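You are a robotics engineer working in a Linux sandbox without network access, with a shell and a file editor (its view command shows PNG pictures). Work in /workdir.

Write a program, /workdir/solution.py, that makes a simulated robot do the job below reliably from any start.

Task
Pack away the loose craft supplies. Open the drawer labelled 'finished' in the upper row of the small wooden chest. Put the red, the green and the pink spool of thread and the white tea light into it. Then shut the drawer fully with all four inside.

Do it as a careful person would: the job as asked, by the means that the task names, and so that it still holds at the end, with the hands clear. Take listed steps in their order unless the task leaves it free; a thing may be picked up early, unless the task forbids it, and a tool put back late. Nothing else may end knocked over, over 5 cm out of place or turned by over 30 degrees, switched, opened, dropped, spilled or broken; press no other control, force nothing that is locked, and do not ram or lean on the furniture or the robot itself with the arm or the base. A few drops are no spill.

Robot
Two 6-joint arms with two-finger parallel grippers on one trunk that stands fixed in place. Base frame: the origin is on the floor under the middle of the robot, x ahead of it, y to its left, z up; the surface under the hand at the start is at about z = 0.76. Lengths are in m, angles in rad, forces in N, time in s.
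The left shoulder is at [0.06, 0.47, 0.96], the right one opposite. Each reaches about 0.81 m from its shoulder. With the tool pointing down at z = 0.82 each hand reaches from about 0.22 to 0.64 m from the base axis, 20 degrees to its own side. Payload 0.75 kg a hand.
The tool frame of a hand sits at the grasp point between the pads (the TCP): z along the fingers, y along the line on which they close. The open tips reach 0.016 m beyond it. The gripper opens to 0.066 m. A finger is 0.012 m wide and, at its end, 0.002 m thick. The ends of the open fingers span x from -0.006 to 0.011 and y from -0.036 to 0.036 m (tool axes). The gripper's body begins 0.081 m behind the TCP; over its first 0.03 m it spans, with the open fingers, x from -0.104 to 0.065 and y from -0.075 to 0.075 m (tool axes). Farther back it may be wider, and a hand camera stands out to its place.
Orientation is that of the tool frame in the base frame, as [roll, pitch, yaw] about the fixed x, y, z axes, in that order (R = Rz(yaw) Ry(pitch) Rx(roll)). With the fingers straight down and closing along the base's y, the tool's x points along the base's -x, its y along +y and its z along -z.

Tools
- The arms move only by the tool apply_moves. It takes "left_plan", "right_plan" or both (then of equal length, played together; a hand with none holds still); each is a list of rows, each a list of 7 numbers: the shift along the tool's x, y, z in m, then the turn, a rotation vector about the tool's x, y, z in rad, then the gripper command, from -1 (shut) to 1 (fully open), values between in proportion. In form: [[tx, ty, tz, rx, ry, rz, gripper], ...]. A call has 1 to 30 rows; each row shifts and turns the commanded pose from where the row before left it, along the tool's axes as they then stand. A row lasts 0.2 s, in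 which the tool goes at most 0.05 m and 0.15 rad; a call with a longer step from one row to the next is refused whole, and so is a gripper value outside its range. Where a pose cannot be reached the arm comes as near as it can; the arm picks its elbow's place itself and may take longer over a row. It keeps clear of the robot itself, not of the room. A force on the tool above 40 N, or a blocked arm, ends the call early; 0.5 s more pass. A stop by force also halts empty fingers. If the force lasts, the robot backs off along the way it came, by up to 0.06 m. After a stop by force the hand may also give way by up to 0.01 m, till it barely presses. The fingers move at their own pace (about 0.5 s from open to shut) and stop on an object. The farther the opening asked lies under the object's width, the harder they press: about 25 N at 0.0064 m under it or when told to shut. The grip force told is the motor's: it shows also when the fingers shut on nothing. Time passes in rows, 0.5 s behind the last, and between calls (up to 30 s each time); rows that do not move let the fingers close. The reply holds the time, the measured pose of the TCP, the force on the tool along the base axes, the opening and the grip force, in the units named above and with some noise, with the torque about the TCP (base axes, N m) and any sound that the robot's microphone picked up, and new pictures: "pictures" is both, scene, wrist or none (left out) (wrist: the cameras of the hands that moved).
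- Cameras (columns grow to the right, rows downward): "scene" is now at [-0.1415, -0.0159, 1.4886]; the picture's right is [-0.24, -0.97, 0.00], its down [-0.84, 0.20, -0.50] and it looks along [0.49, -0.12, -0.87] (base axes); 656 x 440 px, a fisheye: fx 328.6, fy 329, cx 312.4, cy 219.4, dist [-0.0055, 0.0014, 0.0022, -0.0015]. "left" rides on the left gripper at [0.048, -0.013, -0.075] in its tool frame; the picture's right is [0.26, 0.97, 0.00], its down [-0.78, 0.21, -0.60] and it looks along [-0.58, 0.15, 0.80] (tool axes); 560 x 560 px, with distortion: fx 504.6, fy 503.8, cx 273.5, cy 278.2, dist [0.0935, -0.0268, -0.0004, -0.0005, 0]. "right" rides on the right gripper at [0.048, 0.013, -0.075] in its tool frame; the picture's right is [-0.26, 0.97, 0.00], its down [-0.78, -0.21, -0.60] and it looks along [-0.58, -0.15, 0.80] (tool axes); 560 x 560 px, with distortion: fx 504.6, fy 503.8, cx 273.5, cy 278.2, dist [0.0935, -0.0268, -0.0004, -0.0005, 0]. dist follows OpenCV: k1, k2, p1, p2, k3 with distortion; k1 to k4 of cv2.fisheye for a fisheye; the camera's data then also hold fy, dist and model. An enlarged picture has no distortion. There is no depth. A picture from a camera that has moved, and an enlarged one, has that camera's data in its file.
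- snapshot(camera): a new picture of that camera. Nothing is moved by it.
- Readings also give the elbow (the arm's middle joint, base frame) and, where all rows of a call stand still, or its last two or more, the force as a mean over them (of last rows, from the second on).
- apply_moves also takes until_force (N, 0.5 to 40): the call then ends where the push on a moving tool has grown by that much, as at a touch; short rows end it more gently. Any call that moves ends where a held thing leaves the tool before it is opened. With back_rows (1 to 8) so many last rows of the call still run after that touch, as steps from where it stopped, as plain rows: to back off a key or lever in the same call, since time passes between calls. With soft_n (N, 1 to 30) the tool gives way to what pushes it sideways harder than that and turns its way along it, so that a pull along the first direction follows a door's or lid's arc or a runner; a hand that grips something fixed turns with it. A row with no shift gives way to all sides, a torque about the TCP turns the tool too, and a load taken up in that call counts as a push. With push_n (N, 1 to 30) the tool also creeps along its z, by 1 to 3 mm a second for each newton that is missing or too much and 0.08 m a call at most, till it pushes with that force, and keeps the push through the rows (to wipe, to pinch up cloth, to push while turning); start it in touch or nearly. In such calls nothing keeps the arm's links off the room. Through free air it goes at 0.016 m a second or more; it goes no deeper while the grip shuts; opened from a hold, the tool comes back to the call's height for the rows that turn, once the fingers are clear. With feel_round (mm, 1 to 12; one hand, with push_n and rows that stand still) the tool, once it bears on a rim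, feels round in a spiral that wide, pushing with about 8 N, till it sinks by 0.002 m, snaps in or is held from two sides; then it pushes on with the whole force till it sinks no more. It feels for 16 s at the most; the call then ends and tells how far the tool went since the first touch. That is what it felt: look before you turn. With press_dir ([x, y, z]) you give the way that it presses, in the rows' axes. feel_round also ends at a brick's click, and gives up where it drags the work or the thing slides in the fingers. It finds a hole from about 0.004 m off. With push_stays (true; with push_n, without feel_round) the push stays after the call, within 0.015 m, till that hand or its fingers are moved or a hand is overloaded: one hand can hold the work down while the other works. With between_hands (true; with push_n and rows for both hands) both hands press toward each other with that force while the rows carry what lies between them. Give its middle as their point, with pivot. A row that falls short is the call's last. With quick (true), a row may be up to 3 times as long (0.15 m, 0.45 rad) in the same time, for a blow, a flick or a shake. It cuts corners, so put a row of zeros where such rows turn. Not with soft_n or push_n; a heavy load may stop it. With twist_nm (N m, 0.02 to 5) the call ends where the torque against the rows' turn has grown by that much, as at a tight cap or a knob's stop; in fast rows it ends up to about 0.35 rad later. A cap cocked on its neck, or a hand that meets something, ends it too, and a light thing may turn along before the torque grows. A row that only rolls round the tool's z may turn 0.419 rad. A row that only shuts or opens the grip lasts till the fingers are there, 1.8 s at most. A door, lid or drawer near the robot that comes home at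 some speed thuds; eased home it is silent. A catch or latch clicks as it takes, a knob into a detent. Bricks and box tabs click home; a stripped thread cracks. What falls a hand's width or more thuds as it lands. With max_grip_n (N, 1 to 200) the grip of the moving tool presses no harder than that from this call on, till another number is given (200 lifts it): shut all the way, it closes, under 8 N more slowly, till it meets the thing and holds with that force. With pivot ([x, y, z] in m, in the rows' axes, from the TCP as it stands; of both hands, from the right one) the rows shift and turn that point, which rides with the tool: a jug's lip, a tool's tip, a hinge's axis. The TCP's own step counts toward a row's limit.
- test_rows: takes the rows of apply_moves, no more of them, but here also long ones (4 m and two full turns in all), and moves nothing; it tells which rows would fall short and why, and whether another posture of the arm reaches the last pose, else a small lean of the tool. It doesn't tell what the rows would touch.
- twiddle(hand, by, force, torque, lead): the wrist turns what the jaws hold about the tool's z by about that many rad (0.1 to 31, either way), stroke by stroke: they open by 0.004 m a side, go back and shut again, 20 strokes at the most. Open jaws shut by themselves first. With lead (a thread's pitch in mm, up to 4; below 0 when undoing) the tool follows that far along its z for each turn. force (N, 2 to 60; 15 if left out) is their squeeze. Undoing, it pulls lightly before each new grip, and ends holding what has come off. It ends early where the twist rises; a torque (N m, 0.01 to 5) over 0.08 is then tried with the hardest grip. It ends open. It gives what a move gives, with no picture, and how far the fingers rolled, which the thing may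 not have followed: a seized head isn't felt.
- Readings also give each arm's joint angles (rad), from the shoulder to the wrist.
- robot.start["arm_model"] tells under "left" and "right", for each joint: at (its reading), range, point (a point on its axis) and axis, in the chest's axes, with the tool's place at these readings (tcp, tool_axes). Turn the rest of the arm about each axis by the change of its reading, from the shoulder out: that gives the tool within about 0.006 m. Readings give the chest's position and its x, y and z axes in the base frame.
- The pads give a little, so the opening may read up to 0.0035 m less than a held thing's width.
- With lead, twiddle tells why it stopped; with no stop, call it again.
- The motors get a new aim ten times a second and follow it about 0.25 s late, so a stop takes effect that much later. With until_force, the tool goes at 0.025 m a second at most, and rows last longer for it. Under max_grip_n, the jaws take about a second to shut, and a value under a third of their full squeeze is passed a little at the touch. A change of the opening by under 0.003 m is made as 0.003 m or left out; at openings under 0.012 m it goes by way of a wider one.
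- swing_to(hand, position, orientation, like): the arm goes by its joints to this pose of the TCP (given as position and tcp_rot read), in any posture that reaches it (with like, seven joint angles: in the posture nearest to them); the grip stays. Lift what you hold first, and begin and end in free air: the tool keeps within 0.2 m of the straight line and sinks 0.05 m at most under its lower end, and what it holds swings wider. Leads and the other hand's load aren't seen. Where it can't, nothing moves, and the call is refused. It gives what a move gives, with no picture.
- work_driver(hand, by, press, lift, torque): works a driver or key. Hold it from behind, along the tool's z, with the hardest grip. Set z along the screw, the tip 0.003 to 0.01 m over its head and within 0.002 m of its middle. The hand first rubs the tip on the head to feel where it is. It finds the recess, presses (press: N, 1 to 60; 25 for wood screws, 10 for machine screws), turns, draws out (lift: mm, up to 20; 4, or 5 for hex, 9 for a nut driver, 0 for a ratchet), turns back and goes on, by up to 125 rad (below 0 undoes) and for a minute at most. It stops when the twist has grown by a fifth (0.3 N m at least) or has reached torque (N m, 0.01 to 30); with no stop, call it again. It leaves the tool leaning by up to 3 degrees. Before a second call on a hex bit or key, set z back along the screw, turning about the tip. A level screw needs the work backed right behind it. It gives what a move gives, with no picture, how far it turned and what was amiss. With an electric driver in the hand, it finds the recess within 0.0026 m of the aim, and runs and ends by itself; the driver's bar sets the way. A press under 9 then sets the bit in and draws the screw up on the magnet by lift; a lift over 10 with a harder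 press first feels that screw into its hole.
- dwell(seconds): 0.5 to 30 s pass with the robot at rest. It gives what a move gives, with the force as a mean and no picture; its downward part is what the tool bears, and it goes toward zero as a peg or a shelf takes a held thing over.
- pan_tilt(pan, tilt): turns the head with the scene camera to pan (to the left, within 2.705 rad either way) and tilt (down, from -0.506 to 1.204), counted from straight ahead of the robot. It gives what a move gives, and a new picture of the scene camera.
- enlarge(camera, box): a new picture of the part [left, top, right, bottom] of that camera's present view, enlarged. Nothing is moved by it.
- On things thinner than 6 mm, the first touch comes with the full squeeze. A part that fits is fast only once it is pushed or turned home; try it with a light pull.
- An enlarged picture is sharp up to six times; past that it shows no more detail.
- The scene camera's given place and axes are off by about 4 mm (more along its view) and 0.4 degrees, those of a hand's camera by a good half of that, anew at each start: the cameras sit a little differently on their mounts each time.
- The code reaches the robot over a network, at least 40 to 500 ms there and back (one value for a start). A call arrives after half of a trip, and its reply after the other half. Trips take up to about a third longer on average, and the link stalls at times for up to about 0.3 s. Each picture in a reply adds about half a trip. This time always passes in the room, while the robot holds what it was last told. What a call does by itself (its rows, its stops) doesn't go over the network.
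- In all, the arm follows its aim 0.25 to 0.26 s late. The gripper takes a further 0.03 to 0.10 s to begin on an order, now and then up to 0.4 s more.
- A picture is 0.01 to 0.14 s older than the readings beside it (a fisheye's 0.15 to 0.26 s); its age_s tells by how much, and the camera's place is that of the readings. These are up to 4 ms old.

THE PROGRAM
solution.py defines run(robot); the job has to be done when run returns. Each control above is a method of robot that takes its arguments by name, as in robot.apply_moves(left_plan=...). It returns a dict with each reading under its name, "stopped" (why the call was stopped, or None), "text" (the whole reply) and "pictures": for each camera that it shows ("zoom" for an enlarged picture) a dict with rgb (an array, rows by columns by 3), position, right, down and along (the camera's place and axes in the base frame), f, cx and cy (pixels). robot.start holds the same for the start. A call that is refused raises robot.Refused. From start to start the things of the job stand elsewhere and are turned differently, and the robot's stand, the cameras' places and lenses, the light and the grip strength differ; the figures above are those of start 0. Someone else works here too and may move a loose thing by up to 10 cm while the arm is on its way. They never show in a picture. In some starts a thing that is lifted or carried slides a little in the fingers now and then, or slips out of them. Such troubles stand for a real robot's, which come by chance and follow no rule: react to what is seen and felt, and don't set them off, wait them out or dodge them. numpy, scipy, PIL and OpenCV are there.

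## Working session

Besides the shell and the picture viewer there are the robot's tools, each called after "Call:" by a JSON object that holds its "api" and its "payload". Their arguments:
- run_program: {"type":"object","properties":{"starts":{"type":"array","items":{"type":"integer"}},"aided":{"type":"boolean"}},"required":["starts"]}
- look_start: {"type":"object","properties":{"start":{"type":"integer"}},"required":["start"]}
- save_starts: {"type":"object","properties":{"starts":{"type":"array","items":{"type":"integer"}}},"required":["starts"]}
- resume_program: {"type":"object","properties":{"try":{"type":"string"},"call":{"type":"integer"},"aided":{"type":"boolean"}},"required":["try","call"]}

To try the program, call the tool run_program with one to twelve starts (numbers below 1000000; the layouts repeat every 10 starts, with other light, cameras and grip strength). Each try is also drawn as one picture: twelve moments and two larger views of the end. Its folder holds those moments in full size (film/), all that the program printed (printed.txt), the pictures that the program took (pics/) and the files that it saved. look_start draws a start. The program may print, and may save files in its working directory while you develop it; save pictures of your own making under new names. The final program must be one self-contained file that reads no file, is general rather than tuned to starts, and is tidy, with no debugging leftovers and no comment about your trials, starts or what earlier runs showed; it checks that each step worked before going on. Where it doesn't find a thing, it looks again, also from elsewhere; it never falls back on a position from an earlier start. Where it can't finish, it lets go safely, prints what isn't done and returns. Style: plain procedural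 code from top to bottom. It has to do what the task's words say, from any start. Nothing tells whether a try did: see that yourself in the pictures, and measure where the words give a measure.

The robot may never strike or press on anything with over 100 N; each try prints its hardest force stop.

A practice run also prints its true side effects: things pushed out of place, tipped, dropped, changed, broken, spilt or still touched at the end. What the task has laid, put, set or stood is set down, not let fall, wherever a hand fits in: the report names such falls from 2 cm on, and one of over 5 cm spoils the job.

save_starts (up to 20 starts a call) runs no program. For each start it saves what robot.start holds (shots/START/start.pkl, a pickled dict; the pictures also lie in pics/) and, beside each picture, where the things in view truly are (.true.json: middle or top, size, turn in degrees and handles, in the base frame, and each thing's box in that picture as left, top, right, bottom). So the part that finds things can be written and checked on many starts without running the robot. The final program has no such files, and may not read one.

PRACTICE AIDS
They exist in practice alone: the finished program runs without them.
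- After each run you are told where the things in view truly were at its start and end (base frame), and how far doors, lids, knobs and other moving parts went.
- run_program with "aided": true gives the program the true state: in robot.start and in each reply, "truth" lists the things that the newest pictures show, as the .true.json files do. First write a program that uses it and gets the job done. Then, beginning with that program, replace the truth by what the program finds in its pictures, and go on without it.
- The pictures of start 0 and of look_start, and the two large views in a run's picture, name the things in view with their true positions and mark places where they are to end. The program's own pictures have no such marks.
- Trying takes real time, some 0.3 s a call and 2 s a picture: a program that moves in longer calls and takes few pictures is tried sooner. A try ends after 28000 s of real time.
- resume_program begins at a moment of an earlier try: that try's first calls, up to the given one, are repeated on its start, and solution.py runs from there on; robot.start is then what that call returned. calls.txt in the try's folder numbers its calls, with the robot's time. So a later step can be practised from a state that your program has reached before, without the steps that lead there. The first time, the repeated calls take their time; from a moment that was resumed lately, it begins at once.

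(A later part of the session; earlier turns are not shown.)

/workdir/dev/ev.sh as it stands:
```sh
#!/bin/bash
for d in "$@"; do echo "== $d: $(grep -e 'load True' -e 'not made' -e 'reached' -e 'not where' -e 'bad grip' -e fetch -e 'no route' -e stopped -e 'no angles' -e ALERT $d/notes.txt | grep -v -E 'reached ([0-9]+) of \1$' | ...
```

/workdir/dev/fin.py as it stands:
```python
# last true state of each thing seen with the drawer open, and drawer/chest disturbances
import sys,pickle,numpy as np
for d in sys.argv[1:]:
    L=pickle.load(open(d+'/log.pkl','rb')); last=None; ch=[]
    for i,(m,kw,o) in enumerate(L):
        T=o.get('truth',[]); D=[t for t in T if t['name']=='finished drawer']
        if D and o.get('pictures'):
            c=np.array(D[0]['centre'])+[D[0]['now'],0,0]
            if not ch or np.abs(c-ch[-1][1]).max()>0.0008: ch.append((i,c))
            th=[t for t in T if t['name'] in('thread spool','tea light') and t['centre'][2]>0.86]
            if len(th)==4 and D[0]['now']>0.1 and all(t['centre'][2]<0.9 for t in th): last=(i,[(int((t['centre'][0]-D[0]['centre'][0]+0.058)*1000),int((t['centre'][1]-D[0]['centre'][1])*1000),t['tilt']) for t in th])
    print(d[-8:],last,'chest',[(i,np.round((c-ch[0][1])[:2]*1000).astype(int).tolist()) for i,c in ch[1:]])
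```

```bash
cd /workdir; dev/ev.sh runs/023_* | sed 's/[0-9]*:load not made out;/n;/g; s/fetch \([a-z]*\) [a-z ]* \(left\|right\) \[[^]]*\]/F-\1-\2/g; s/0:ALERT plan stale [^;]*;//; s/load True \[[^]]*\]/LT/g'; python3 dev/fin.py runs/023_* | cut -c1-160
```

```text
== runs/023_start510: 89:ALERT stale green 0.058 0.005;136:not where expected pink spool 1 None;n;202:reached 4 of 7;n;219:ALERT inspect;
== runs/023_start512: 116:ALERT stale pink  0.071 -0.009;150:F-white-left;189:LT [-2.7 -0.  -4. ] swing -0.02 25 0.81 0.0371;189:reached 0 of 7;204:LT [-1.7 -0.4 -3.6] swing -0.81 33 1.0 0.0371;204:reached 5 of 7;219:no route [0.4863 0.0584 0.898 ] [0.3  0.45 1.12];
== runs/023_start514: 42:ALERT stale red s 0.052 -0.011;42:F-red-left;
== runs/023_start515: 56:LT [-0.9  0.3 -3.6] swing -0.06 24 0.8 0.0245;56:reached 0 of 10;88:ALERT stale green 0.074 -0.006;151:reached 3 of 7;163:ALERT inspect;n;
== runs/023_start516: 82:ALERT stale green 0.059 0.0;n;145:LT [ 6.9 -1.2 -9.7] swing 0.39 28 0.97 0.0243;145:reached 5 of 7;161:ALERT inspect;n;211:F-white-left;256:LT [-2.6 -0.1 -4. ] swing -0.0 31 1.0 0.0371;256:reached 5 of 7;271:ALERT inspect;n;
== runs/023_start517: 21:F-white-left;61:ALERT stale red s 0.054 -0.003;70:F-red-right;107:LT [-0.9 -0.4 -3.4] swing -0.07 27 0.9 0.0244;107:reached 0 of 10;
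== runs/023_start519: 49:not where expected red spool 1 None;98:ALERT stale green 0.056 0.008;107:F-green-right;
== runs/023_start524: 129:ALERT stale pink  0.079 0.004;169:not where expected white tea light 1 None;n;
start510 (294, [(126, -5, 0), (80, 0, 0), (79, -34, 0), (44, -11, 0)]) chest [(175, [-1, 0]), (243, [-1, 1])]
start512 (418, [(128, -3, 0), (94, 10, 0), (84, -18, 0), (54, -3, 8)]) chest []
start514 (235, [(128, -5, 0), (96, 9, 0), (80, -29, 0), (55, 2, 0)]) chest []
start515 None chest [(206, [-1, 0])]
start516 (324, [(125, -4, 0), (55, 21, 0), (96, 7, 0), (78, -26, 0)]) chest []
start517 (270, [(128, -5, 0), (91, 10, 0), (79, -29, 0), (51, 2, 0)]) chest []
start519 (256, [(127, -5, 0), (93, 7, 0), (86, -32, 0), (52, -6, 0)]) chest [(40, [-1, 1])]
start524 (217, [(122, -5, 0), (97, 13, 0), (82, -11, 0), (53, 0, 9)]) chest []
```

```bash
cd /workdir && wc -l src/*.py && cat src/1_head.py
```

```text
  328 src/1_head.py
  429 src/2_vision.py
  277 src/3_plan.py
  422 src/4_steps.py
   48 src/9_run.py
 1504 total
"""Open the drawer labelled 'finished', put three spools and a tea light into it, and shut it.

The head camera finds the chest and the things. The hand cameras measure the arms' errors
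against the chest's labels and knobs, aim each grasp and watch what is held. A pose is a
pair: the true position and the true orientation of a tool in the base frame.
"""
import contextlib
import itertools

import cv2
import numpy as np
from scipy.spatial.transform import Rotation

UP = np.array([0.0, 0.0, 1.0])
TABLE = 0.76
TRUNK_FRONT, TRUNK_TOP = 0.18, 0.84
SIDE = {'left': 1, 'right': -1}
OTHER = {'left': 'right', 'right': 'left'}

# The chest, in its own frame: the origin lies on the table under the middle of its front.
CELLS = np.array([[0.0, 0.128 * column, 0.096 * row] for row in (1, 0) for column in (-1, 0, 1)])
LABEL = np.array([-0.0080, 0.0, 0.0740])
LABEL_HALF = np.array([0.0, 0.0301, 0.00915])
KNOB = np.array([-0.0237, 0.0, 0.0389])
DRAWER_FLOOR = 0.015
DRAWER_TRAVEL = 0.12
DRAWER_SHUT = 0.0012

# The word on the label as it is written, at 0.6 mm a character.
WORD = [
    '.....##..........................###..............###..',
    '....####........................####..............###..',
    '...#####........................####.............####..',
    '...##.##.......................##.##.............####..',
    '...##.####..........##.........##.##.............####..',
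    '..##.##.##..........##.........####.............#####..',
    '..####........................#####.............####...',
    '.######.........#.............####..............####...',
    '.########...##.###.##....##...#######..####...#####....',
    '.###...##..#######.##....##...#######.######.######....',
    '.##..#.##..######..##...###...######..##.######.###....',
    '.##.##.##..###.##..##..#####..###.##..####..##..##.....',
    '.##.##.##.####.##.###.###.##..###.##..###...##..##.....',
    '.##.##.######..#########..######..################.....',
    '.##.##.######..########.########...###.###########.....',
    '.##.##...................##............................',
    '.##.##.................................................',
    '.#####.................................................',
    '..###..................................................',
    '..###..................................................',
]

# The things: radius, height, and how far above their middle they are gripped.
TEA_LIGHT = 'white tea light'
THINGS = {'red spool': (0.014, 0.043, 0.012), 'green spool': (0.014, 0.043, 0.012),
          'pink spool': (0.014, 0.043, 0.012), TEA_LIGHT: (0.019, 0.0155, 0.007)}

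# Berths in the drawer, for the left hand: x, y, the height over the floor, and the hand's yaw, tilt and lean.
# The first four are filled from the back; the others serve when something is in their way.
BERTHS = [(0.127, -0.005, 0.0, 0.0, 0.78, 0.05), (0.097, 0.004, 0.0, -0.1, 0.52, 0.0),
          (0.080, -0.034, 0.0, -1.35, 0.48, -0.1), (0.052, 0.0, 0.0, 0.0, 0.3, 0.05),
          (0.062, 0.028, 0.0, -1.4, 0.0, 0.0), (0.034, 0.018, 0.0, -0.9, 0.1, 0.0),
          (0.060, 0.0, 0.018, 0.0, 0.4, 0.0), (0.060, 0.0, 0.036, 0.0, 0.4, 0.0)]

# The hand: the point between the pads that takes a thing, and the wrist's longest reach.
PADS = np.array([0.002, 0.0, 0.008])
FULL_GAP = 0.066
LEAST_HOLD = 0.011
REACH = 0.591

# The hand's tilts for a grasp, the wanted one first. A lying spool taken at a righting tilt can be stood up.
STANDING_TILTS = [0.45, 0.3, 0.15, 0.6, 0.75, 0.9]
RIGHTING_TILTS = [0.72, 0.62, -0.7, -0.55]
LYING_TILTS = [0.45, 0.3, 0.1, -0.2]

# All that is measured together lies in one vector with one covariance.
JOINT_ERRORS = {'left': slice(0, 6), 'right': slice(9, 15)}
ARM_SHIFT = {'left': slice(6, 9), 'right': slice(15, 18)}
HEAD_ERROR = slice(18, 24)
CHEST = slice(24, 28)
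DRAWN_OUT = slice(28, 34)
LOOK_ERROR = slice(34, 40)
ARM_DOUBT = [0.012, 0.012, 0.012, 0.04, 0.035, 0.06, 0.005, 0.005, 0.005]
LOOK_DOUBT = [0.003] * 3 + [0.0005] * 3
DOUBT = np.array(ARM_DOUBT * 2 + [0.007] * 3 + [0.004, 0.004, 0.006] + [0.02, 0.02, 0.003, 0.03]
                 + [0.001] * 6 + LOOK_DOUBT)


# Geometry

def unit(v):
    return v / np.maximum(np.linalg.norm(v, axis=-1, keepdims=True), 1e-12)


def heading(way):
    return np.arctan2(way[1], way[0])


def turn(vector):
    return Rotation.from_rotvec(vector).as_matrix()


def turn_between(first, second):
    return Rotation.from_matrix(second @ first.T).as_rotvec()


def attitude(yaw, tilt, lean=0.0):
    """Fingers down, tilted outward along the heading yaw, the wrist leant to the left."""
    return Rotation.from_euler('ZYX', np.stack(np.broadcast_arrays(yaw, np.pi - tilt, lean), -1)).as_matrix()


def blend(start, goal, shares):
    """Poses on the straight way between two poses: an array of positions and one of orientations."""
    return start[0] + np.outer(shares, goal[0] - start[0]), turn(np.outer(shares, turn_between(start[1], goal[1]))) @ start[1]


def stacked(poses):
    return tuple(np.array(part) for part in zip(*poses))


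def span(start, goal):
    """The length of a move, with a turn counted as the way that it takes the hand's body."""
    return max(np.linalg.norm(goal[0] - start[0]), 0.2 * np.linalg.norm(turn_between(start[1], goal[1])))


def chest_frame(state):
    return state[CHEST][:3], turn([0, 0, state[CHEST][3]])


def table_height(job):
    return job['state'][CHEST][2]


def drawn_out(job):
    return job['state'][DRAWN_OUT][job['drawer']]


def at_cell(job, points):
    """Points given from the middle of the lower front edge of the drawer's cell."""
    origin, axes = chest_frame(job['state'])
    return origin + (CELLS[job['drawer']] + points) @ axes.T


def at_drawer(job, points):
    """Points that go with the drawer, given as they lie in the cell when it is shut."""
    return at_cell(job, points - np.array([drawn_out(job), 0, 0]))


def on_table(job, x, y):
    """A point of the table, given from the middle of the front of the drawer's cell."""
    return at_cell(job, [x, y, -CELLS[job['drawer']][2]])


def facing_chest(job, yaw, tilt, lean=0.0):
    return attitude(job['state'][CHEST][3] + yaw, tilt, lean)


def known_things(job):
    """The things on the table and those in the drawer, in the base frame."""
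    axes = chest_frame(job['state'])[1]
    return job['things'] | {name: {'middle': at_drawer(job, thing['middle']), 'axis': axes @ thing['axis']}
                            for name, thing in job['stowed'].items()}


def thing_points(name, thing, margin=0.0):
    radius, height, _ = THINGS[name]
    spoke = np.linalg.svd(thing['axis'][None])[2][1] * (radius + margin)
    disc = np.vstack([turn(np.outer(np.arange(16) * np.pi / 8, thing['axis'])) @ spoke, np.zeros(3)])
    return np.vstack([thing['middle'] + disc + share * (height / 2 + margin) * thing['axis'] for share in np.linspace(-1, 1, 5)])


# The arms

def describe_arm(start, hand):
    model = start['arm_model'][hand]
    joints = [i for i, axis in enumerate(model['axis']) if any(axis)]
    lift = np.array(start['chest position'])
    return {'joints': joints, 'zero': np.array(model['at'])[joints],
            'axes': unit(np.array(model['axis'])[joints]), 'points': np.array(model['point'])[joints] + lift,
            'tcp': np.array(model['tcp']) + lift, 'tool': Rotation.from_matrix(np.array(model['tool_axes']).T).as_matrix(),
            'slack': np.zeros(6), 'grip': 1.0, 'mount': np.zeros(3), 'measured': False, 'load': None}


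def take_readings(job, reply):
    for hand in SIDE:
        arm = job[hand]
        arm['angles'] = np.array(reply[hand + '_joint angles'])[arm['joints']]
        arm['gap'] = reply[hand + '_opening']


def chain(arm, angles):
    """The tool's position and orientation at these joint angles, and its Jacobian."""
    axes, points = np.empty((6, 3)), np.empty((6, 3))
    rotation, shift = np.eye(3), np.zeros(3)
    for i, step in enumerate(turn(arm['axes'] * (angles - arm['zero'])[:, None])):
        axes[i], points[i] = rotation @ arm['axes'][i], rotation @ arm['points'][i] + shift
        rotation = rotation @ step
        shift = points[i] - rotation @ arm['points'][i]
    position = rotation @ arm['tcp'] + shift
    return position, rotation @ arm['tool'], np.hstack([np.cross(axes, position - points), 0.2 * axes]).T


def true_pose(job, hand, angles=None, state=None):
    state = job['state'] if state is None else state
    angles = job[hand]['angles'] if angles is None else angles
    position, rotation, _ = chain(job[hand], angles + state[JOINT_ERRORS[hand]])
    return position + state[ARM_SHIFT[hand]], rotation


def joint_angles(job, hand, pose, guess):
    """The readings at which the tool truly has this pose, or None."""
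    errors, angles = job['state'][JOINT_ERRORS[hand]], guess.copy()
    for _ in range(25):
        position, rotation, jacobian = chain(job[hand], angles + errors)
        miss = np.r_[pose[0] - job['state'][ARM_SHIFT[hand]] - position, 0.2 * turn_between(rotation, pose[1])]
        if np.abs(miss).max() < 5e-5:
            return angles
        step = np.linalg.solve(jacobian.T @ jacobian + 1e-6 * np.eye(6), jacobian.T @ miss)
        angles += step / max(1.0, np.abs(step).max() / 0.4)
    return None


def wrist_offset(job, hand, poses):
    return poses[0] - 0.2 * poses[1][..., 2] - job[hand]['points'][1] - job['state'][ARM_SHIFT[hand]]


def stretch(job, hand, poses):
    """The distance from shoulder to wrist that the motors read at these poses."""
    length = np.linalg.norm(wrist_offset(job, hand, poses), axis=-1)
    bend = 2 * np.arccos(np.minimum(length / 0.606, 1.0)) - job['state'][JOINT_ERRORS[hand]][2]
    return np.maximum(length - 0.005, 0.606 * np.cos(bend / 2))


def in_reach(job, hand, poses, longest=REACH):
    """Whether the arm takes these poses with a bent elbow and a bent wrist."""
    wrist, along, length = wrist_offset(job, hand, poses), poses[1][..., 2], stretch(job, hand, poses)
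    slope = (np.arcsin(unit(wrist)[..., 2]) - np.arccos(np.minimum(length / 0.606, 1.0)))[..., None]
    ahead = unit(wrist * [1, 1, 0])
    forearm, left = ahead * np.cos(slope) + UP * np.sin(slope), np.cross(UP, ahead)
    straight, sideways, flex = [np.sum(along * way, -1) for way in (forearm, left, np.cross(left, forearm))]
    return (length > 0.2) & (length < longest) & (flex > -0.3 * np.abs(sideways)) & (straight > -0.58) & (straight < 0.97)


def aim(arm, angles, slack):
    """The command that holds the joints at these angles; slack is their place in the friction band."""
    position, rotation, _ = chain(arm, angles)
    lever = np.sum((position - 0.2 * rotation[:, 2] - arm['points'][1])[:2] ** 2)
    band = np.array([0.002, 0.009 + 0.042 * lever, 0.007, 0.003, 0.005, 0.003])
    sag = np.array([0.0, 0.008 - 0.077 * lever, 0.0, 0.0, 0.0, 0.0])
    return chain(arm, angles + sag + band * slack)[:2]


def send(job, hand, rows, **options):
    reply = job['robot'].apply_moves(**{hand + '_plan': [[float(x) for x in row] for row in rows]}, **options)
    take_readings(job, reply)
    return reply


def move(job, hand, goal, step=0.024):
    """Go straight to the pose, leading each joint by its friction. False if the move was cut short."""
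    arm, start = job[hand], true_pose(job, hand)
    count = int(np.clip(np.ceil(1.3 * span(start, goal) / step), 1, 27))
    even = np.arange(1, count + 1) / count
    angles, slack = arm['angles'], arm['slack']
    command, rows = aim(arm, angles, slack), []
    before = angles, slack  #dev
    for pose in zip(*blend(start, goal, even - 0.1 * np.sin(2 * np.pi * even) / np.pi)):
        following = joint_angles(job, hand, pose, angles)
        if following is None:
            note('no angles', pose[0])  #dev
            break
        angles, slack = following, np.clip(slack + (following - angles) / 0.0015, -1, 1)
        target = aim(arm, angles, slack)
        parts = int(np.ceil(span(command, target) / 0.028 + 1e-6))
        for part in zip(*blend(command, target, np.arange(1, parts + 1) / parts)):
            rows.append([*command[1].T @ (part[0] - command[0]), *command[1].T @ turn_between(command[1], part[1]), arm['grip']])
            command = part
    arm['slack'] = slack
    for first in range(0, len(rows), 30):
        reply = send(job, hand, rows[first:first + 30])
        if reply['stopped']:
            note('stopped', reply['stopped'], reply[hand + '_ft_force'])  #dev
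            arm['slack'] = np.zeros(6)
            send(job, hand, [[0] * 6 + [arm['grip']]] * 3)
            return False
    note_move(job, hand, goal, reply if rows else None, before, (angles, slack))  #dev
    return following is not None


def miss(job, hand, goal):
    return span(true_pose(job, hand), goal)


def settle(job, hand, goal, within=0.0015, step=0.01):
    """Move to the pose and correct by the readings. False if the hand is held up or loses its load."""
    loaded, last = holding(job, hand), np.zeros(3)
    for _ in range(4):
        move(job, hand, goal, step)
        position, rotation = true_pose(job, hand)
        short = goal[0] - position
        if loaded and not holding(job, hand) or min(np.linalg.norm(short), last @ unit(short)) > 0.0055:
            return False
        there = np.linalg.norm(short * [1, 1, 0.7]) < within and np.linalg.norm(turn_between(rotation, goal[1])) < 0.025
        bears = loaded and max(short[2], last[2]) < -0.0028
        if there or bears:
            break
        last = short
    return True


def holding(job, hand):
    """Whether the fingers still stand on the load; a lost load is forgotten."""
    arm = job[hand]
    if arm['load'] and arm['gap'] < LEAST_HOLD:
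        print('The', arm['load']['name'], 'slipped out of the fingers.')
        arm['load'] = None
    return arm['load'] is not None


def set_gap(job, hand, gap):
    job[hand]['grip'] = float(np.clip(2 * gap / FULL_GAP - 1, -1, 1))
    send(job, hand, [[0] * 6 + [job[hand]['grip']]] * 2)


def squeeze(job, hand, force):
    job[hand]['grip'] = -1.0
    send(job, hand, [[0] * 6 + [-1.0]] * 3, max_grip_n=force)
    return job[hand]['gap']
```

```bash
cd /workdir && cat src/4_steps.py
```

```text
# Getting about and looking

def travel(job, hand, goal):
    """Go to the pose by a clear way. Ends early if a load is lost."""
    loaded = holding(job, hand)
    for _ in range(4):
        way = route(job, hand, goal)
        note('no route', true_pose(job, hand)[0], goal[0]) if way is None else 0  #dev
        arrived = way and all(move(job, hand, pose) for pose in way) and miss(job, hand, goal) < 0.02
        if arrived or loaded and not holding(job, hand):
            return
    raise RuntimeError(f'the {hand} hand found no clear way')


def park(job, hand):
    pose = np.array([0.30, 0.45 * SIDE[hand], 1.12]), attitude(0.0, 0.1)
    if miss(job, hand, pose) < 0.06:
        return
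    if job['drawer'] is None:
        move(job, hand, pose)
    else:
        travel(job, hand, pose)


def free_pose(job, hand, pose):
    return in_reach(job, hand, pose) and room(job, hand_points(hand, job[hand]['gap']), stacked([pose]), obstacles(job))[0] > 0.02


def look_at_front(job, hand):
    view = hand_view(job, hand)
    if not job[hand]['measured']:
        measure_mount(job, view)
    return job[hand]['measured'] and measure_front(job, view)


def calibrate(job, hand):
    """Measure the arm's errors by looking at the chest's front from several poses."""
    side, done = SIDE[hand], 0
    target = at_cell(job, [0, -0.45 * CELLS[job['drawer']][1], 0])
    set_gap(job, hand, FULL_GAP)
    for x, y, z, tilt in ((-0.22, 0.13, 0.11, 0.3), (-0.17, 0.2, 0.03, 0.55), (-0.21, 0.0, 0.04, 0.5),
                          (-0.11, 0.03, 0.07, 0.3), (-0.2, 0.07, 0.13, 0.15), (-0.23, 0.16, 0.03, 0.6)):
        position = at_cell(job, [x, side * y, z])
        pose = position, attitude(heading(target + [0.06, 0, 0] - position) - 0.19 * side, tilt)
        if done < 4 and free_pose(job, hand, pose):
            travel(job, hand, pose)
            done += look_at_front(job, hand)
    note('calibrated', hand, done, np.round(np.degrees(job['state'][JOINT_ERRORS[hand]]), 1), np.round(job['state'][ARM_SHIFT[hand]] * 1000, 1))  #dev
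    if done < 2:
        raise RuntimeError(f'the {hand} hand could not make out the chest')
    job['calibrated'].add(hand)


def ready(job, hand):
    """Take the other arm aside, and measure this one if that has not been done."""
    park(job, OTHER[hand])
    if hand not in job['calibrated']:
        calibrate(job, hand)


def survey(job):
    """With both arms aside, note how the drawer stands and which things are on the table, and where."""
    for hand in SIDE:
        park(job, hand)
    measure_drawer(job)
    around = on_table(job, -0.13, 0.02)
    job['survey'] = head_view(job, around, 180)
    lying, job['things'] = {name: thing for name, thing in job['things'].items() if not stands(thing)}, {}
    for name in [*THINGS, *(name for name in THINGS if name not in job['stowed'])]:
        thing = name not in job['things'] and find_on_table(job, job['survey'], name, around, (0.21, 0.49))
        if thing:
            # A lying spool's direction is hard to tell from afar, so what is known of it is kept while it stays put.
            unmoved = name in lying and not stands(thing) and np.linalg.norm(thing['middle'] - lying[name]['middle']) < 0.015
            job['things'][name] = lying[name] if unmoved else thing
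            job['stowed'].pop(name, None)


def record_stowed(job, name, thing, seen):
    axes = chest_frame(job['state'])[1]
    job['stowed'][name] = {'middle': (thing['middle'] - at_drawer(job, np.zeros(3))) @ axes, 'axis': thing['axis'] @ axes, 'seen': seen}


def seen_in_drawer(job, name):
    return name in job['stowed'] and job['stowed'][name]['seen']


def missing(job, name):
    return name not in job['things'] and not seen_in_drawer(job, name)


def look_in_drawer(job, hand):
    """Note the things that the hand's camera sees in the drawer from where it is."""
    floor = at_drawer(job, [0.077, 0, DRAWER_FLOOR])
    view = behind_face(job, hand_view(job, hand), floor)
    for name in THINGS:
        thing = name not in job['things'] and find_thing(job, view, name, floor, (0.07, 0.042), floor[2])
        if thing:
            record_stowed(job, name, thing, True)
            note_truth('seen in drawer', thing['middle'], thing['axis'], name)  #dev
    note('in drawer', [(n[:5], np.round(t['middle'], 3).tolist(), round(float(t['axis'][2]), 1), t['seen']) for n, t in job['stowed'].items()])  #dev


def go_to_lookout(job, hand, position, yaw):
    """Take the open hand to the position, pointing down as steeply as it can. False if it cannot be there."""
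    ready(job, hand)
    set_gap(job, hand, FULL_GAP)
    for tilt in (0.0, 0.1, 0.2, 0.3, 0.4):
        pose = position, facing_chest(job, yaw * SIDE[hand], tilt)
        if free_pose(job, hand, pose):
            travel(job, hand, pose)
            return True
    return False


def inspect_drawer(job, hand, names):
    """Look into the open drawer from several sides, till none of these things is missing."""
    for x, y, z, yaw in ((-0.02, 0.06, 0.15, -0.6), (0.03, 0.0, 0.13, -0.2), (0.04, 0.06, 0.135, -1.9)):
        if any(missing(job, name) for name in names) and go_to_lookout(job, hand, at_drawer(job, [x, y * SIDE[hand], z]), yaw):
            look_in_drawer(job, hand)


def search(job, name):
    """Look for the thing with the hands' cameras, into the open drawer and along the table."""
    for hand in (job['placer'], OTHER[job['placer']]):
        inspect_drawer(job, hand, [name])
        for y in np.array([0.0, 0.17, 0.34]) * SIDE[hand]:
            if missing(job, name) and go_to_lookout(job, hand, on_table(job, -0.25, y) + 0.17 * UP, -0.25):
                thing = find_on_table(job, hand_view(job, hand), name, on_table(job, -0.1, y), (0.24, 0.2))
                if thing:
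                    job['things'][name] = thing
                    job['stowed'].pop(name, None)


# The drawer

def knob_pose(job):
    rotation = facing_chest(job, 0.0, 0.9)
    return at_drawer(job, KNOB) - rotation @ [0.002, 0, 0.005], rotation


def along_runners(job, pose, way):
    return pose[0] - way * chest_frame(job['state'])[1][:, 0], pose[1]


def go_to_knob(job, hand, gap):
    """Bring the open fingers to either side of the knob, by sight."""
    ready(job, hand)
    set_gap(job, hand, FULL_GAP)
    travel(job, hand, along_runners(job, knob_pose(job), 0.06))
    if not look_at_front(job, hand):
        return False
    set_gap(job, hand, gap)
    settle(job, hand, along_runners(job, knob_pose(job), 0.022))
    look_at_front(job, hand)
    return settle(job, hand, knob_pose(job), step=0.006)


def leave_knob(job, hand):
    """Draw the hand back and measure how far the drawer stands out now."""
    pose = true_pose(job, hand)
    out = drawn_out(job) + (knob_pose(job)[0] - pose[0])[0]
    move(job, hand, along_runners(job, pose, 0.06), 0.012)
    set_gap(job, hand, FULL_GAP)
    doubt_chest(job, np.clip(out, 0, DRAWER_TRAVEL), 0.001)
    look_at_front(job, hand)
    survey(job)


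def open_drawer(job, hand):
    for _ in range(4):
        if drawn_out(job) > DRAWER_TRAVEL - 0.003:
            return
        if go_to_knob(job, hand, 0.04) and 0.011 < squeeze(job, hand, 20) < 0.024:
            start, out = true_pose(job, hand), drawn_out(job)
            for goal, step in ((DRAWER_TRAVEL - 0.01, 0.007), (DRAWER_TRAVEL + 0.001, 0.003), (DRAWER_TRAVEL + 0.001, 0.003)):
                if goal - out > (start[0] - true_pose(job, hand)[0])[0] + 0.002:
                    move(job, hand, along_runners(job, start, goal - out), step)
        set_gap(job, hand, 0.04)
        leave_knob(job, hand)
    if drawn_out(job) < DRAWER_TRAVEL - 0.005:
        raise RuntimeError('the drawer did not open fully')


def shut_drawer(job, hand):
    """Ease the drawer home with a fingertip on each side of its knob."""
    for beyond in (0.002, 0.004, 0.006, 0.006):
        if go_to_knob(job, hand, 0.034):
            home = along_runners(job, knob_pose(job), -drawn_out(job) - 0.005)
            if drawn_out(job) > 0.012:
                move(job, hand, along_runners(job, home, 0.012), 0.006)
            move(job, hand, along_runners(job, home, -beyond), 0.002)
        leave_knob(job, hand)
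        if drawn_out(job) < DRAWER_SHUT:
            return
    raise RuntimeError('the drawer did not shut fully')


# Taking and setting down

def sight(job, hand, name, within):
    """Look at the thing with the hand's camera. Gives how far it is from where it was thought, or None."""
    before = job['things'][name]
    thing = find_thing(job, hand_view(job, hand), name, before['middle'], (within, within), table_height(job))
    if thing is None:
        return None
    job['things'][name] = thing
    note_truth('sight', thing['middle'], thing['axis'], name)  #dev
    return max(np.linalg.norm(thing['middle'] - before['middle']), 0.03 * np.linalg.norm(np.cross(thing['axis'], before['axis'])))


def load_shifted(job, hand):
    """Look at how the load sits in the fingers. True if it has slid or turned in them, or is gone."""
    view = hand_view(job, hand)
    if not holding(job, hand):
        return True
    load, grid, (position, rotation) = job[hand]['load'], np.arange(-0.018, 0.019, 0.003), true_pose(job, hand)
    view = behind_face(job, view, position + rotation @ load['middle'])
    note_truth('load', position + rotation @ load['middle'], rotation @ load['axis'], load['name'], rotation)  #dev
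    likeness = likeness_to(view, load['name'])
    fit = fit_thing(view, load['name'], likeness, load['middle'], load['axis'], [0.002, 0.0005, 0.002, 0.02, 0.08, 0.02], 18)
    if fit['share'] < 0.8:
        tries = [(load['middle'] + [x, 0, z], turn([0, swing, 0]) @ load['axis'], [0.003, 0.0005, 0.003, 0.02, 0.15, 0.02])
                 for x, z, swing in itertools.product(grid, grid, np.arange(-5, 6) * 0.25)]
        fit = best_match(view, load['name'], likeness, *map(np.array, zip(*tries)))
        fit = fit if fit and fit['share'] > 0.88 else None
    if fit is None or fit['hits'] < 16:
        note('load not made out')  #dev
        return False
    shift, ray = fit['middle'] - load['middle'], unit(load['middle'] - view['eye'])
    shifted = np.linalg.norm(shift - 0.7 * (shift @ ray) * ray) > 0.0022 or abs(fit['axis'] @ load['axis']) < np.cos(0.12)
    note('load', shifted, np.round(load['middle'] * 1000, 1), np.round(shift * 1000, 1), 'swing', round(np.cross(load['axis'], fit['axis'])[1], 2), fit['hits'], round(fit['share'], 2), job[hand]['gap'])  #dev
    if shifted:
        job[hand]['load'] = seated(load['name'], fit['middle'], fit['axis'])
    return shifted


def close_in(job, hand, name, grasp):
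    """Bring the open fingers round the thing, looking at it all the way. False if it is not where it was."""
    for stage, (within, allowed) in enumerate(((0.021, 0.015), (0.015, 0.008), (0.012, 0.005))):
        moved = sight(job, hand, name, within)
        in_place = stage == 2 if moved is None else moved < allowed
        thing, rotation = job['things'][name], grasp[1]
        if stage < 2 and not stands(thing):
            off_square = (heading(thing['axis']) - heading(rotation[:, 1]) + np.pi / 4) % (np.pi / 2) - np.pi / 4
            rotation = turn(off_square * UP) @ rotation
        grasp = grip_point(name, thing) - rotation @ PADS, rotation
        goal = grasp if stage else approach(hand, grasp)[1]
        if not in_place or miss(job, hand, goal) > 0.0025 and not settle(job, hand, goal, 0.002):
            note('not where expected', name, stage, moved)  #dev
            return False
    return True


def pick_up(job, hand, name, grasp):
    """Take the thing and lift it a little. Tells whether it is in the hand."""
    ready(job, hand)
    ends, far = by_ends(load_of(name, job['things'][name], grasp)), approach(hand, grasp)[0]
    set_gap(job, hand, open_gap(name, ends))
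    travel(job, hand, far)
    if not (close_in(job, hand, name, grasp) and LEAST_HOLD < squeeze(job, hand, 12) < breadth(name, ends) + 0.003):
        note('bad grip', job[hand]['gap']) if job[hand]['grip'] == -1 else 0  #dev
        set_gap(job, hand, open_gap(name, ends))
        move(job, hand, far, 0.012)
        job['misses'] += 1
        return False
    position, rotation = true_pose(job, hand)
    job[hand]['load'], job['misses'] = load_of(name, job['things'].pop(name), (position, rotation)), 0
    move(job, hand, (position + 0.015 * UP - 0.015 * rotation[:, 2], rotation), 0.01)
    load_shifted(job, hand)
    return holding(job, hand)


def touch_down(job, hand, pose):
    """Lower the load till it bears, and loosen the fingers. Gives the thing as it is left."""
    load, before = job[hand]['load'], np.inf
    position, rotation = true_pose(job, hand)
    while 0.0005 < position[2] - pose[0][2] < before - 0.001:
        before = position[2] - pose[0][2]
        move(job, hand, (pose[0] + max(before - 0.004, -0.001) * UP, pose[1]), 0.002)
        position, rotation = true_pose(job, hand)
    note('touch', np.round((position - pose[0]) * 1000, 1))  #dev
    set_gap(job, hand, loose_gap(load))
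    job[hand]['load'] = None
    return {'middle': position + rotation @ load['middle'], 'axis': rotation @ load['axis']}


def set_on_table(job, hand):
    """Set the load down on a bare place, and draw the hand back."""
    name, ends, near = job[hand]['load']['name'], by_ends(job[hand]['load']), true_pose(job, hand)[0]
    for last in (False, False, True):
        pose = plan_setting(job, hand, job[hand]['load'], near)
        if pose is None:
            raise RuntimeError(f'there is no free place for the {name}')
        travel(job, hand, (pose[0] + 0.025 * UP, pose[1]))
        shifted = load_shifted(job, hand)
        if not holding(job, hand):
            return
        if last or not shifted:
            break
    settle(job, hand, (pose[0] + 0.003 * UP, pose[1]), 0.0025, 0.005)
    if holding(job, hand):
        job['things'][name] = touch_down(job, hand, pose)
    set_gap(job, hand, open_gap(name, ends))
    move(job, hand, approach(hand, true_pose(job, hand))[0], 0.012)


def plan_fetch(job, name, out=None):
    """The hand and the grasp that best move the thing to a handier place, or None."""
    thing, options = job['things'][name], []
    ways = [(STANDING_TILTS, False)] if stands(thing) else [(RIGHTING_TILTS, False), (LYING_TILTS, False), (STANDING_TILTS, True)]
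    for tilts, ends in ways:
        for hand in SIDE:
            grasp = plan_grasp(job, hand, name, thing, tilts, ends, out)
            if grasp and plan_setting(job, hand, load_of(name, thing, grasp), thing['middle']):
                off = abs(np.arctan2(-grasp[1][2, 0], -grasp[1][2, 2]) - tilts[0])
                options.append((stretch(job, hand, grasp) + 0.2 * off + 0.03 * (hand not in job['calibrated']), hand, grasp))
        if options:
            return min(options)[1:]
    return None


def fetch(job, name):
    """Stand the thing where the drawer's hand takes it well. False if no hand can get at it."""
    plan = plan_fetch(job, name)
    while plan and plan[0] not in job['calibrated']:
        ready(job, plan[0])
        plan = plan_fetch(job, name)
    if plan is None:
        return False
    hand, grasp = plan
    note('fetch', name, hand, np.round(grasp[0], 3))  #dev
    if pick_up(job, hand, name, grasp):
        set_on_table(job, hand)
    return True


def go_down(job, hand, way):
    """Follow the way into the drawer while all goes well. Gives the number of poses reached."""
    for i, pose in enumerate(way[:-1]):
        if not settle(job, hand, pose, 0.003 if i < 2 else 0.0022, 0.008):
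            return i
        if i in (0, len(way) - 2) and load_shifted(job, hand):
            return i
    return len(way) if settle(job, hand, (way[-1][0] + 0.002 * UP, way[-1][1]), 0.002, 0.004) else len(way) - 1


def put_in(job, hand, berth):
    """Stand the load in the drawer and draw the hand out again.

    If that fails, set the load back on the table and look how the things in the drawer stand now.
    """
    name = job[hand]['load']['name']
    for _ in range(4):
        way, space = plan_in_drawer(job, hand, job[hand]['load'], berth)
        if space < 0.001 or askew(job[hand]['load'], way[-1][1]) > 0.4:
            continue
        travel(job, hand, way[0])
        reached = go_down(job, hand, way) if holding(job, hand) else 0
        note('reached', reached, 'of', len(way))  #dev
        if reached == len(way):
            record_stowed(job, name, touch_down(job, hand, way[-1]), False)
        for i in reversed(range(min(reached, len(way) - 1))):
            move(job, hand, way[i], 0.008)
            if i == 3 and not holding(job, hand):
                look_in_drawer(job, hand)
        if not holding(job, hand):
            return
        if reached:
            break
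    set_on_table(job, hand)
    for thing in job['stowed'].values():
        thing['seen'] = False
    inspect_drawer(job, hand, list(job['stowed']))


def in_the_way(job, name):
    """Whether the open drawer would hide the thing or keep the hands from it."""
    x, y, _ = (job['things'][name]['middle'] - on_table(job, 0, 0)) @ chest_frame(job['state'])[1]
    return x > -0.08 and abs(y) < 0.1 or plan_fetch(job, name, DRAWER_TRAVEL) is None


def clear_the_way(job):
    for name in THINGS:
        for _ in range(6):
            if name not in job['things'] or not in_the_way(job, name) or not fetch(job, name):
                break
            survey(job)


def stow(job, hand, name):
    """Get the thing into the drawer from wherever it is found; leave it if it cannot be found or got at."""
    for _ in range(8):
        if seen_in_drawer(job, name):
            return
        open_drawer(job, hand)
        search(job, name)
        if name not in job['things']:
            return
        berth, thing = choose_berth(job, hand, name), job['things'][name]
        grasp = stands(thing) and plan_grasp(job, hand, name, thing, berth[4] + np.array([0.0, -0.08, 0.08]))
        if grasp and pick_up(job, hand, name, grasp):
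            put_in(job, hand, berth)
        elif not grasp and not fetch(job, name):
            return
        survey(job)


def let_go(job, hand):
    """Lower any load where it is till it reaches what lies under it, loosen the fingers and take the arm aside."""
    arm = job[hand]
    for _ in range(30):
        if not holding(job, hand):
            break
        pose, name = true_pose(job, hand), arm['load']['name']
        space = room(job, hand_points(hand, arm['gap'], arm['load']), stacked([pose]), obstacles(job), 0.015)[0]
        if space < 0.008 or not settle(job, hand, (pose[0] - (space - 0.005) * UP, pose[1]), 0.003) and holding(job, hand):
            job['things'][name] = touch_down(job, hand, true_pose(job, hand))
    set_gap(job, hand, arm['gap'] + 0.006)
    arm['load'] = None
    park(job, hand)
```

```bash
cd /workdir && cat src/9_run.py && cat dev/build.py
```

```text
# The job

def prepare(robot):
    job = {'robot': robot, 'state': np.zeros(len(DOUBT)), 'covariance': np.diag(DOUBT ** 2), 'drawer': None, 'placer': None,
           'things': {}, 'stowed': {}, 'calibrated': set(), 'misses': 0, 'chance': np.random.default_rng(0)}
    job['state'][DRAWN_OUT], job['state'][CHEST][2] = 0.0005, TABLE
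    for hand in SIDE:
        job[hand] = describe_arm(robot.start, hand)
    take_readings(job, robot.start)
    _STATE['job'] = job  #dev
    return job


def do_job(job):
    """Do whatever is still to be done, from looking round to shutting the drawer."""
    for hand in SIDE:
        park(job, hand)
    if job['drawer'] is None:
        find_chest(job)
        read_labels(job)
        job['placer'] = 'left' if at_cell(job, np.zeros(3))[1] > -0.02 else 'right'
    survey(job)
    ready(job, job['placer'])
    survey(job)
    clear_the_way(job)
    for name in 2 * list(THINGS):
        stow(job, job['placer'], name)
    shut_drawer(job, job['placer'])


def run(robot):
    job, troubles = prepare(robot), (RuntimeError, ValueError, robot.Refused)
    for _ in range(3):
        try:
            do_job(job)
            if len(job['stowed']) == len(THINGS):
                print('Done: the three spools and the tea light are in the drawer, and it is shut.')
                return
        except troubles as trouble:
            print(f'Trouble: {trouble}.')
            for hand in SIDE:
                with contextlib.suppress(*troubles):
                    let_go(job, hand)
    print('Not finished. Not in the drawer:', ', '.join(name for name in THINGS if name not in job['stowed']) or 'nothing')
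    if job['drawer'] is not None and drawn_out(job) >= DRAWER_SHUT:
        print('The drawer is not shut.')
import sys,glob,re
src=''.join(open(f).read() for f in sorted(glob.glob('/workdir/src/[0-9]*.py')))
if len(sys.argv)>1 and sys.argv[1]=='final':
    src=''.join(l for l in src.splitlines(True) if not l.rstrip().endswith('#dev'))
else:
    if len(sys.argv)>1: src+=open(sys.argv[1]).read().replace('MODES=%s','MODES=%r'%sys.argv[2:])
    src+=open('/workdir/dev/devlib.py').read()
open('/workdir/solution.py','w').write(src); compile(src,'solution.py','exec'); print(len(src.splitlines()),'lines')
```

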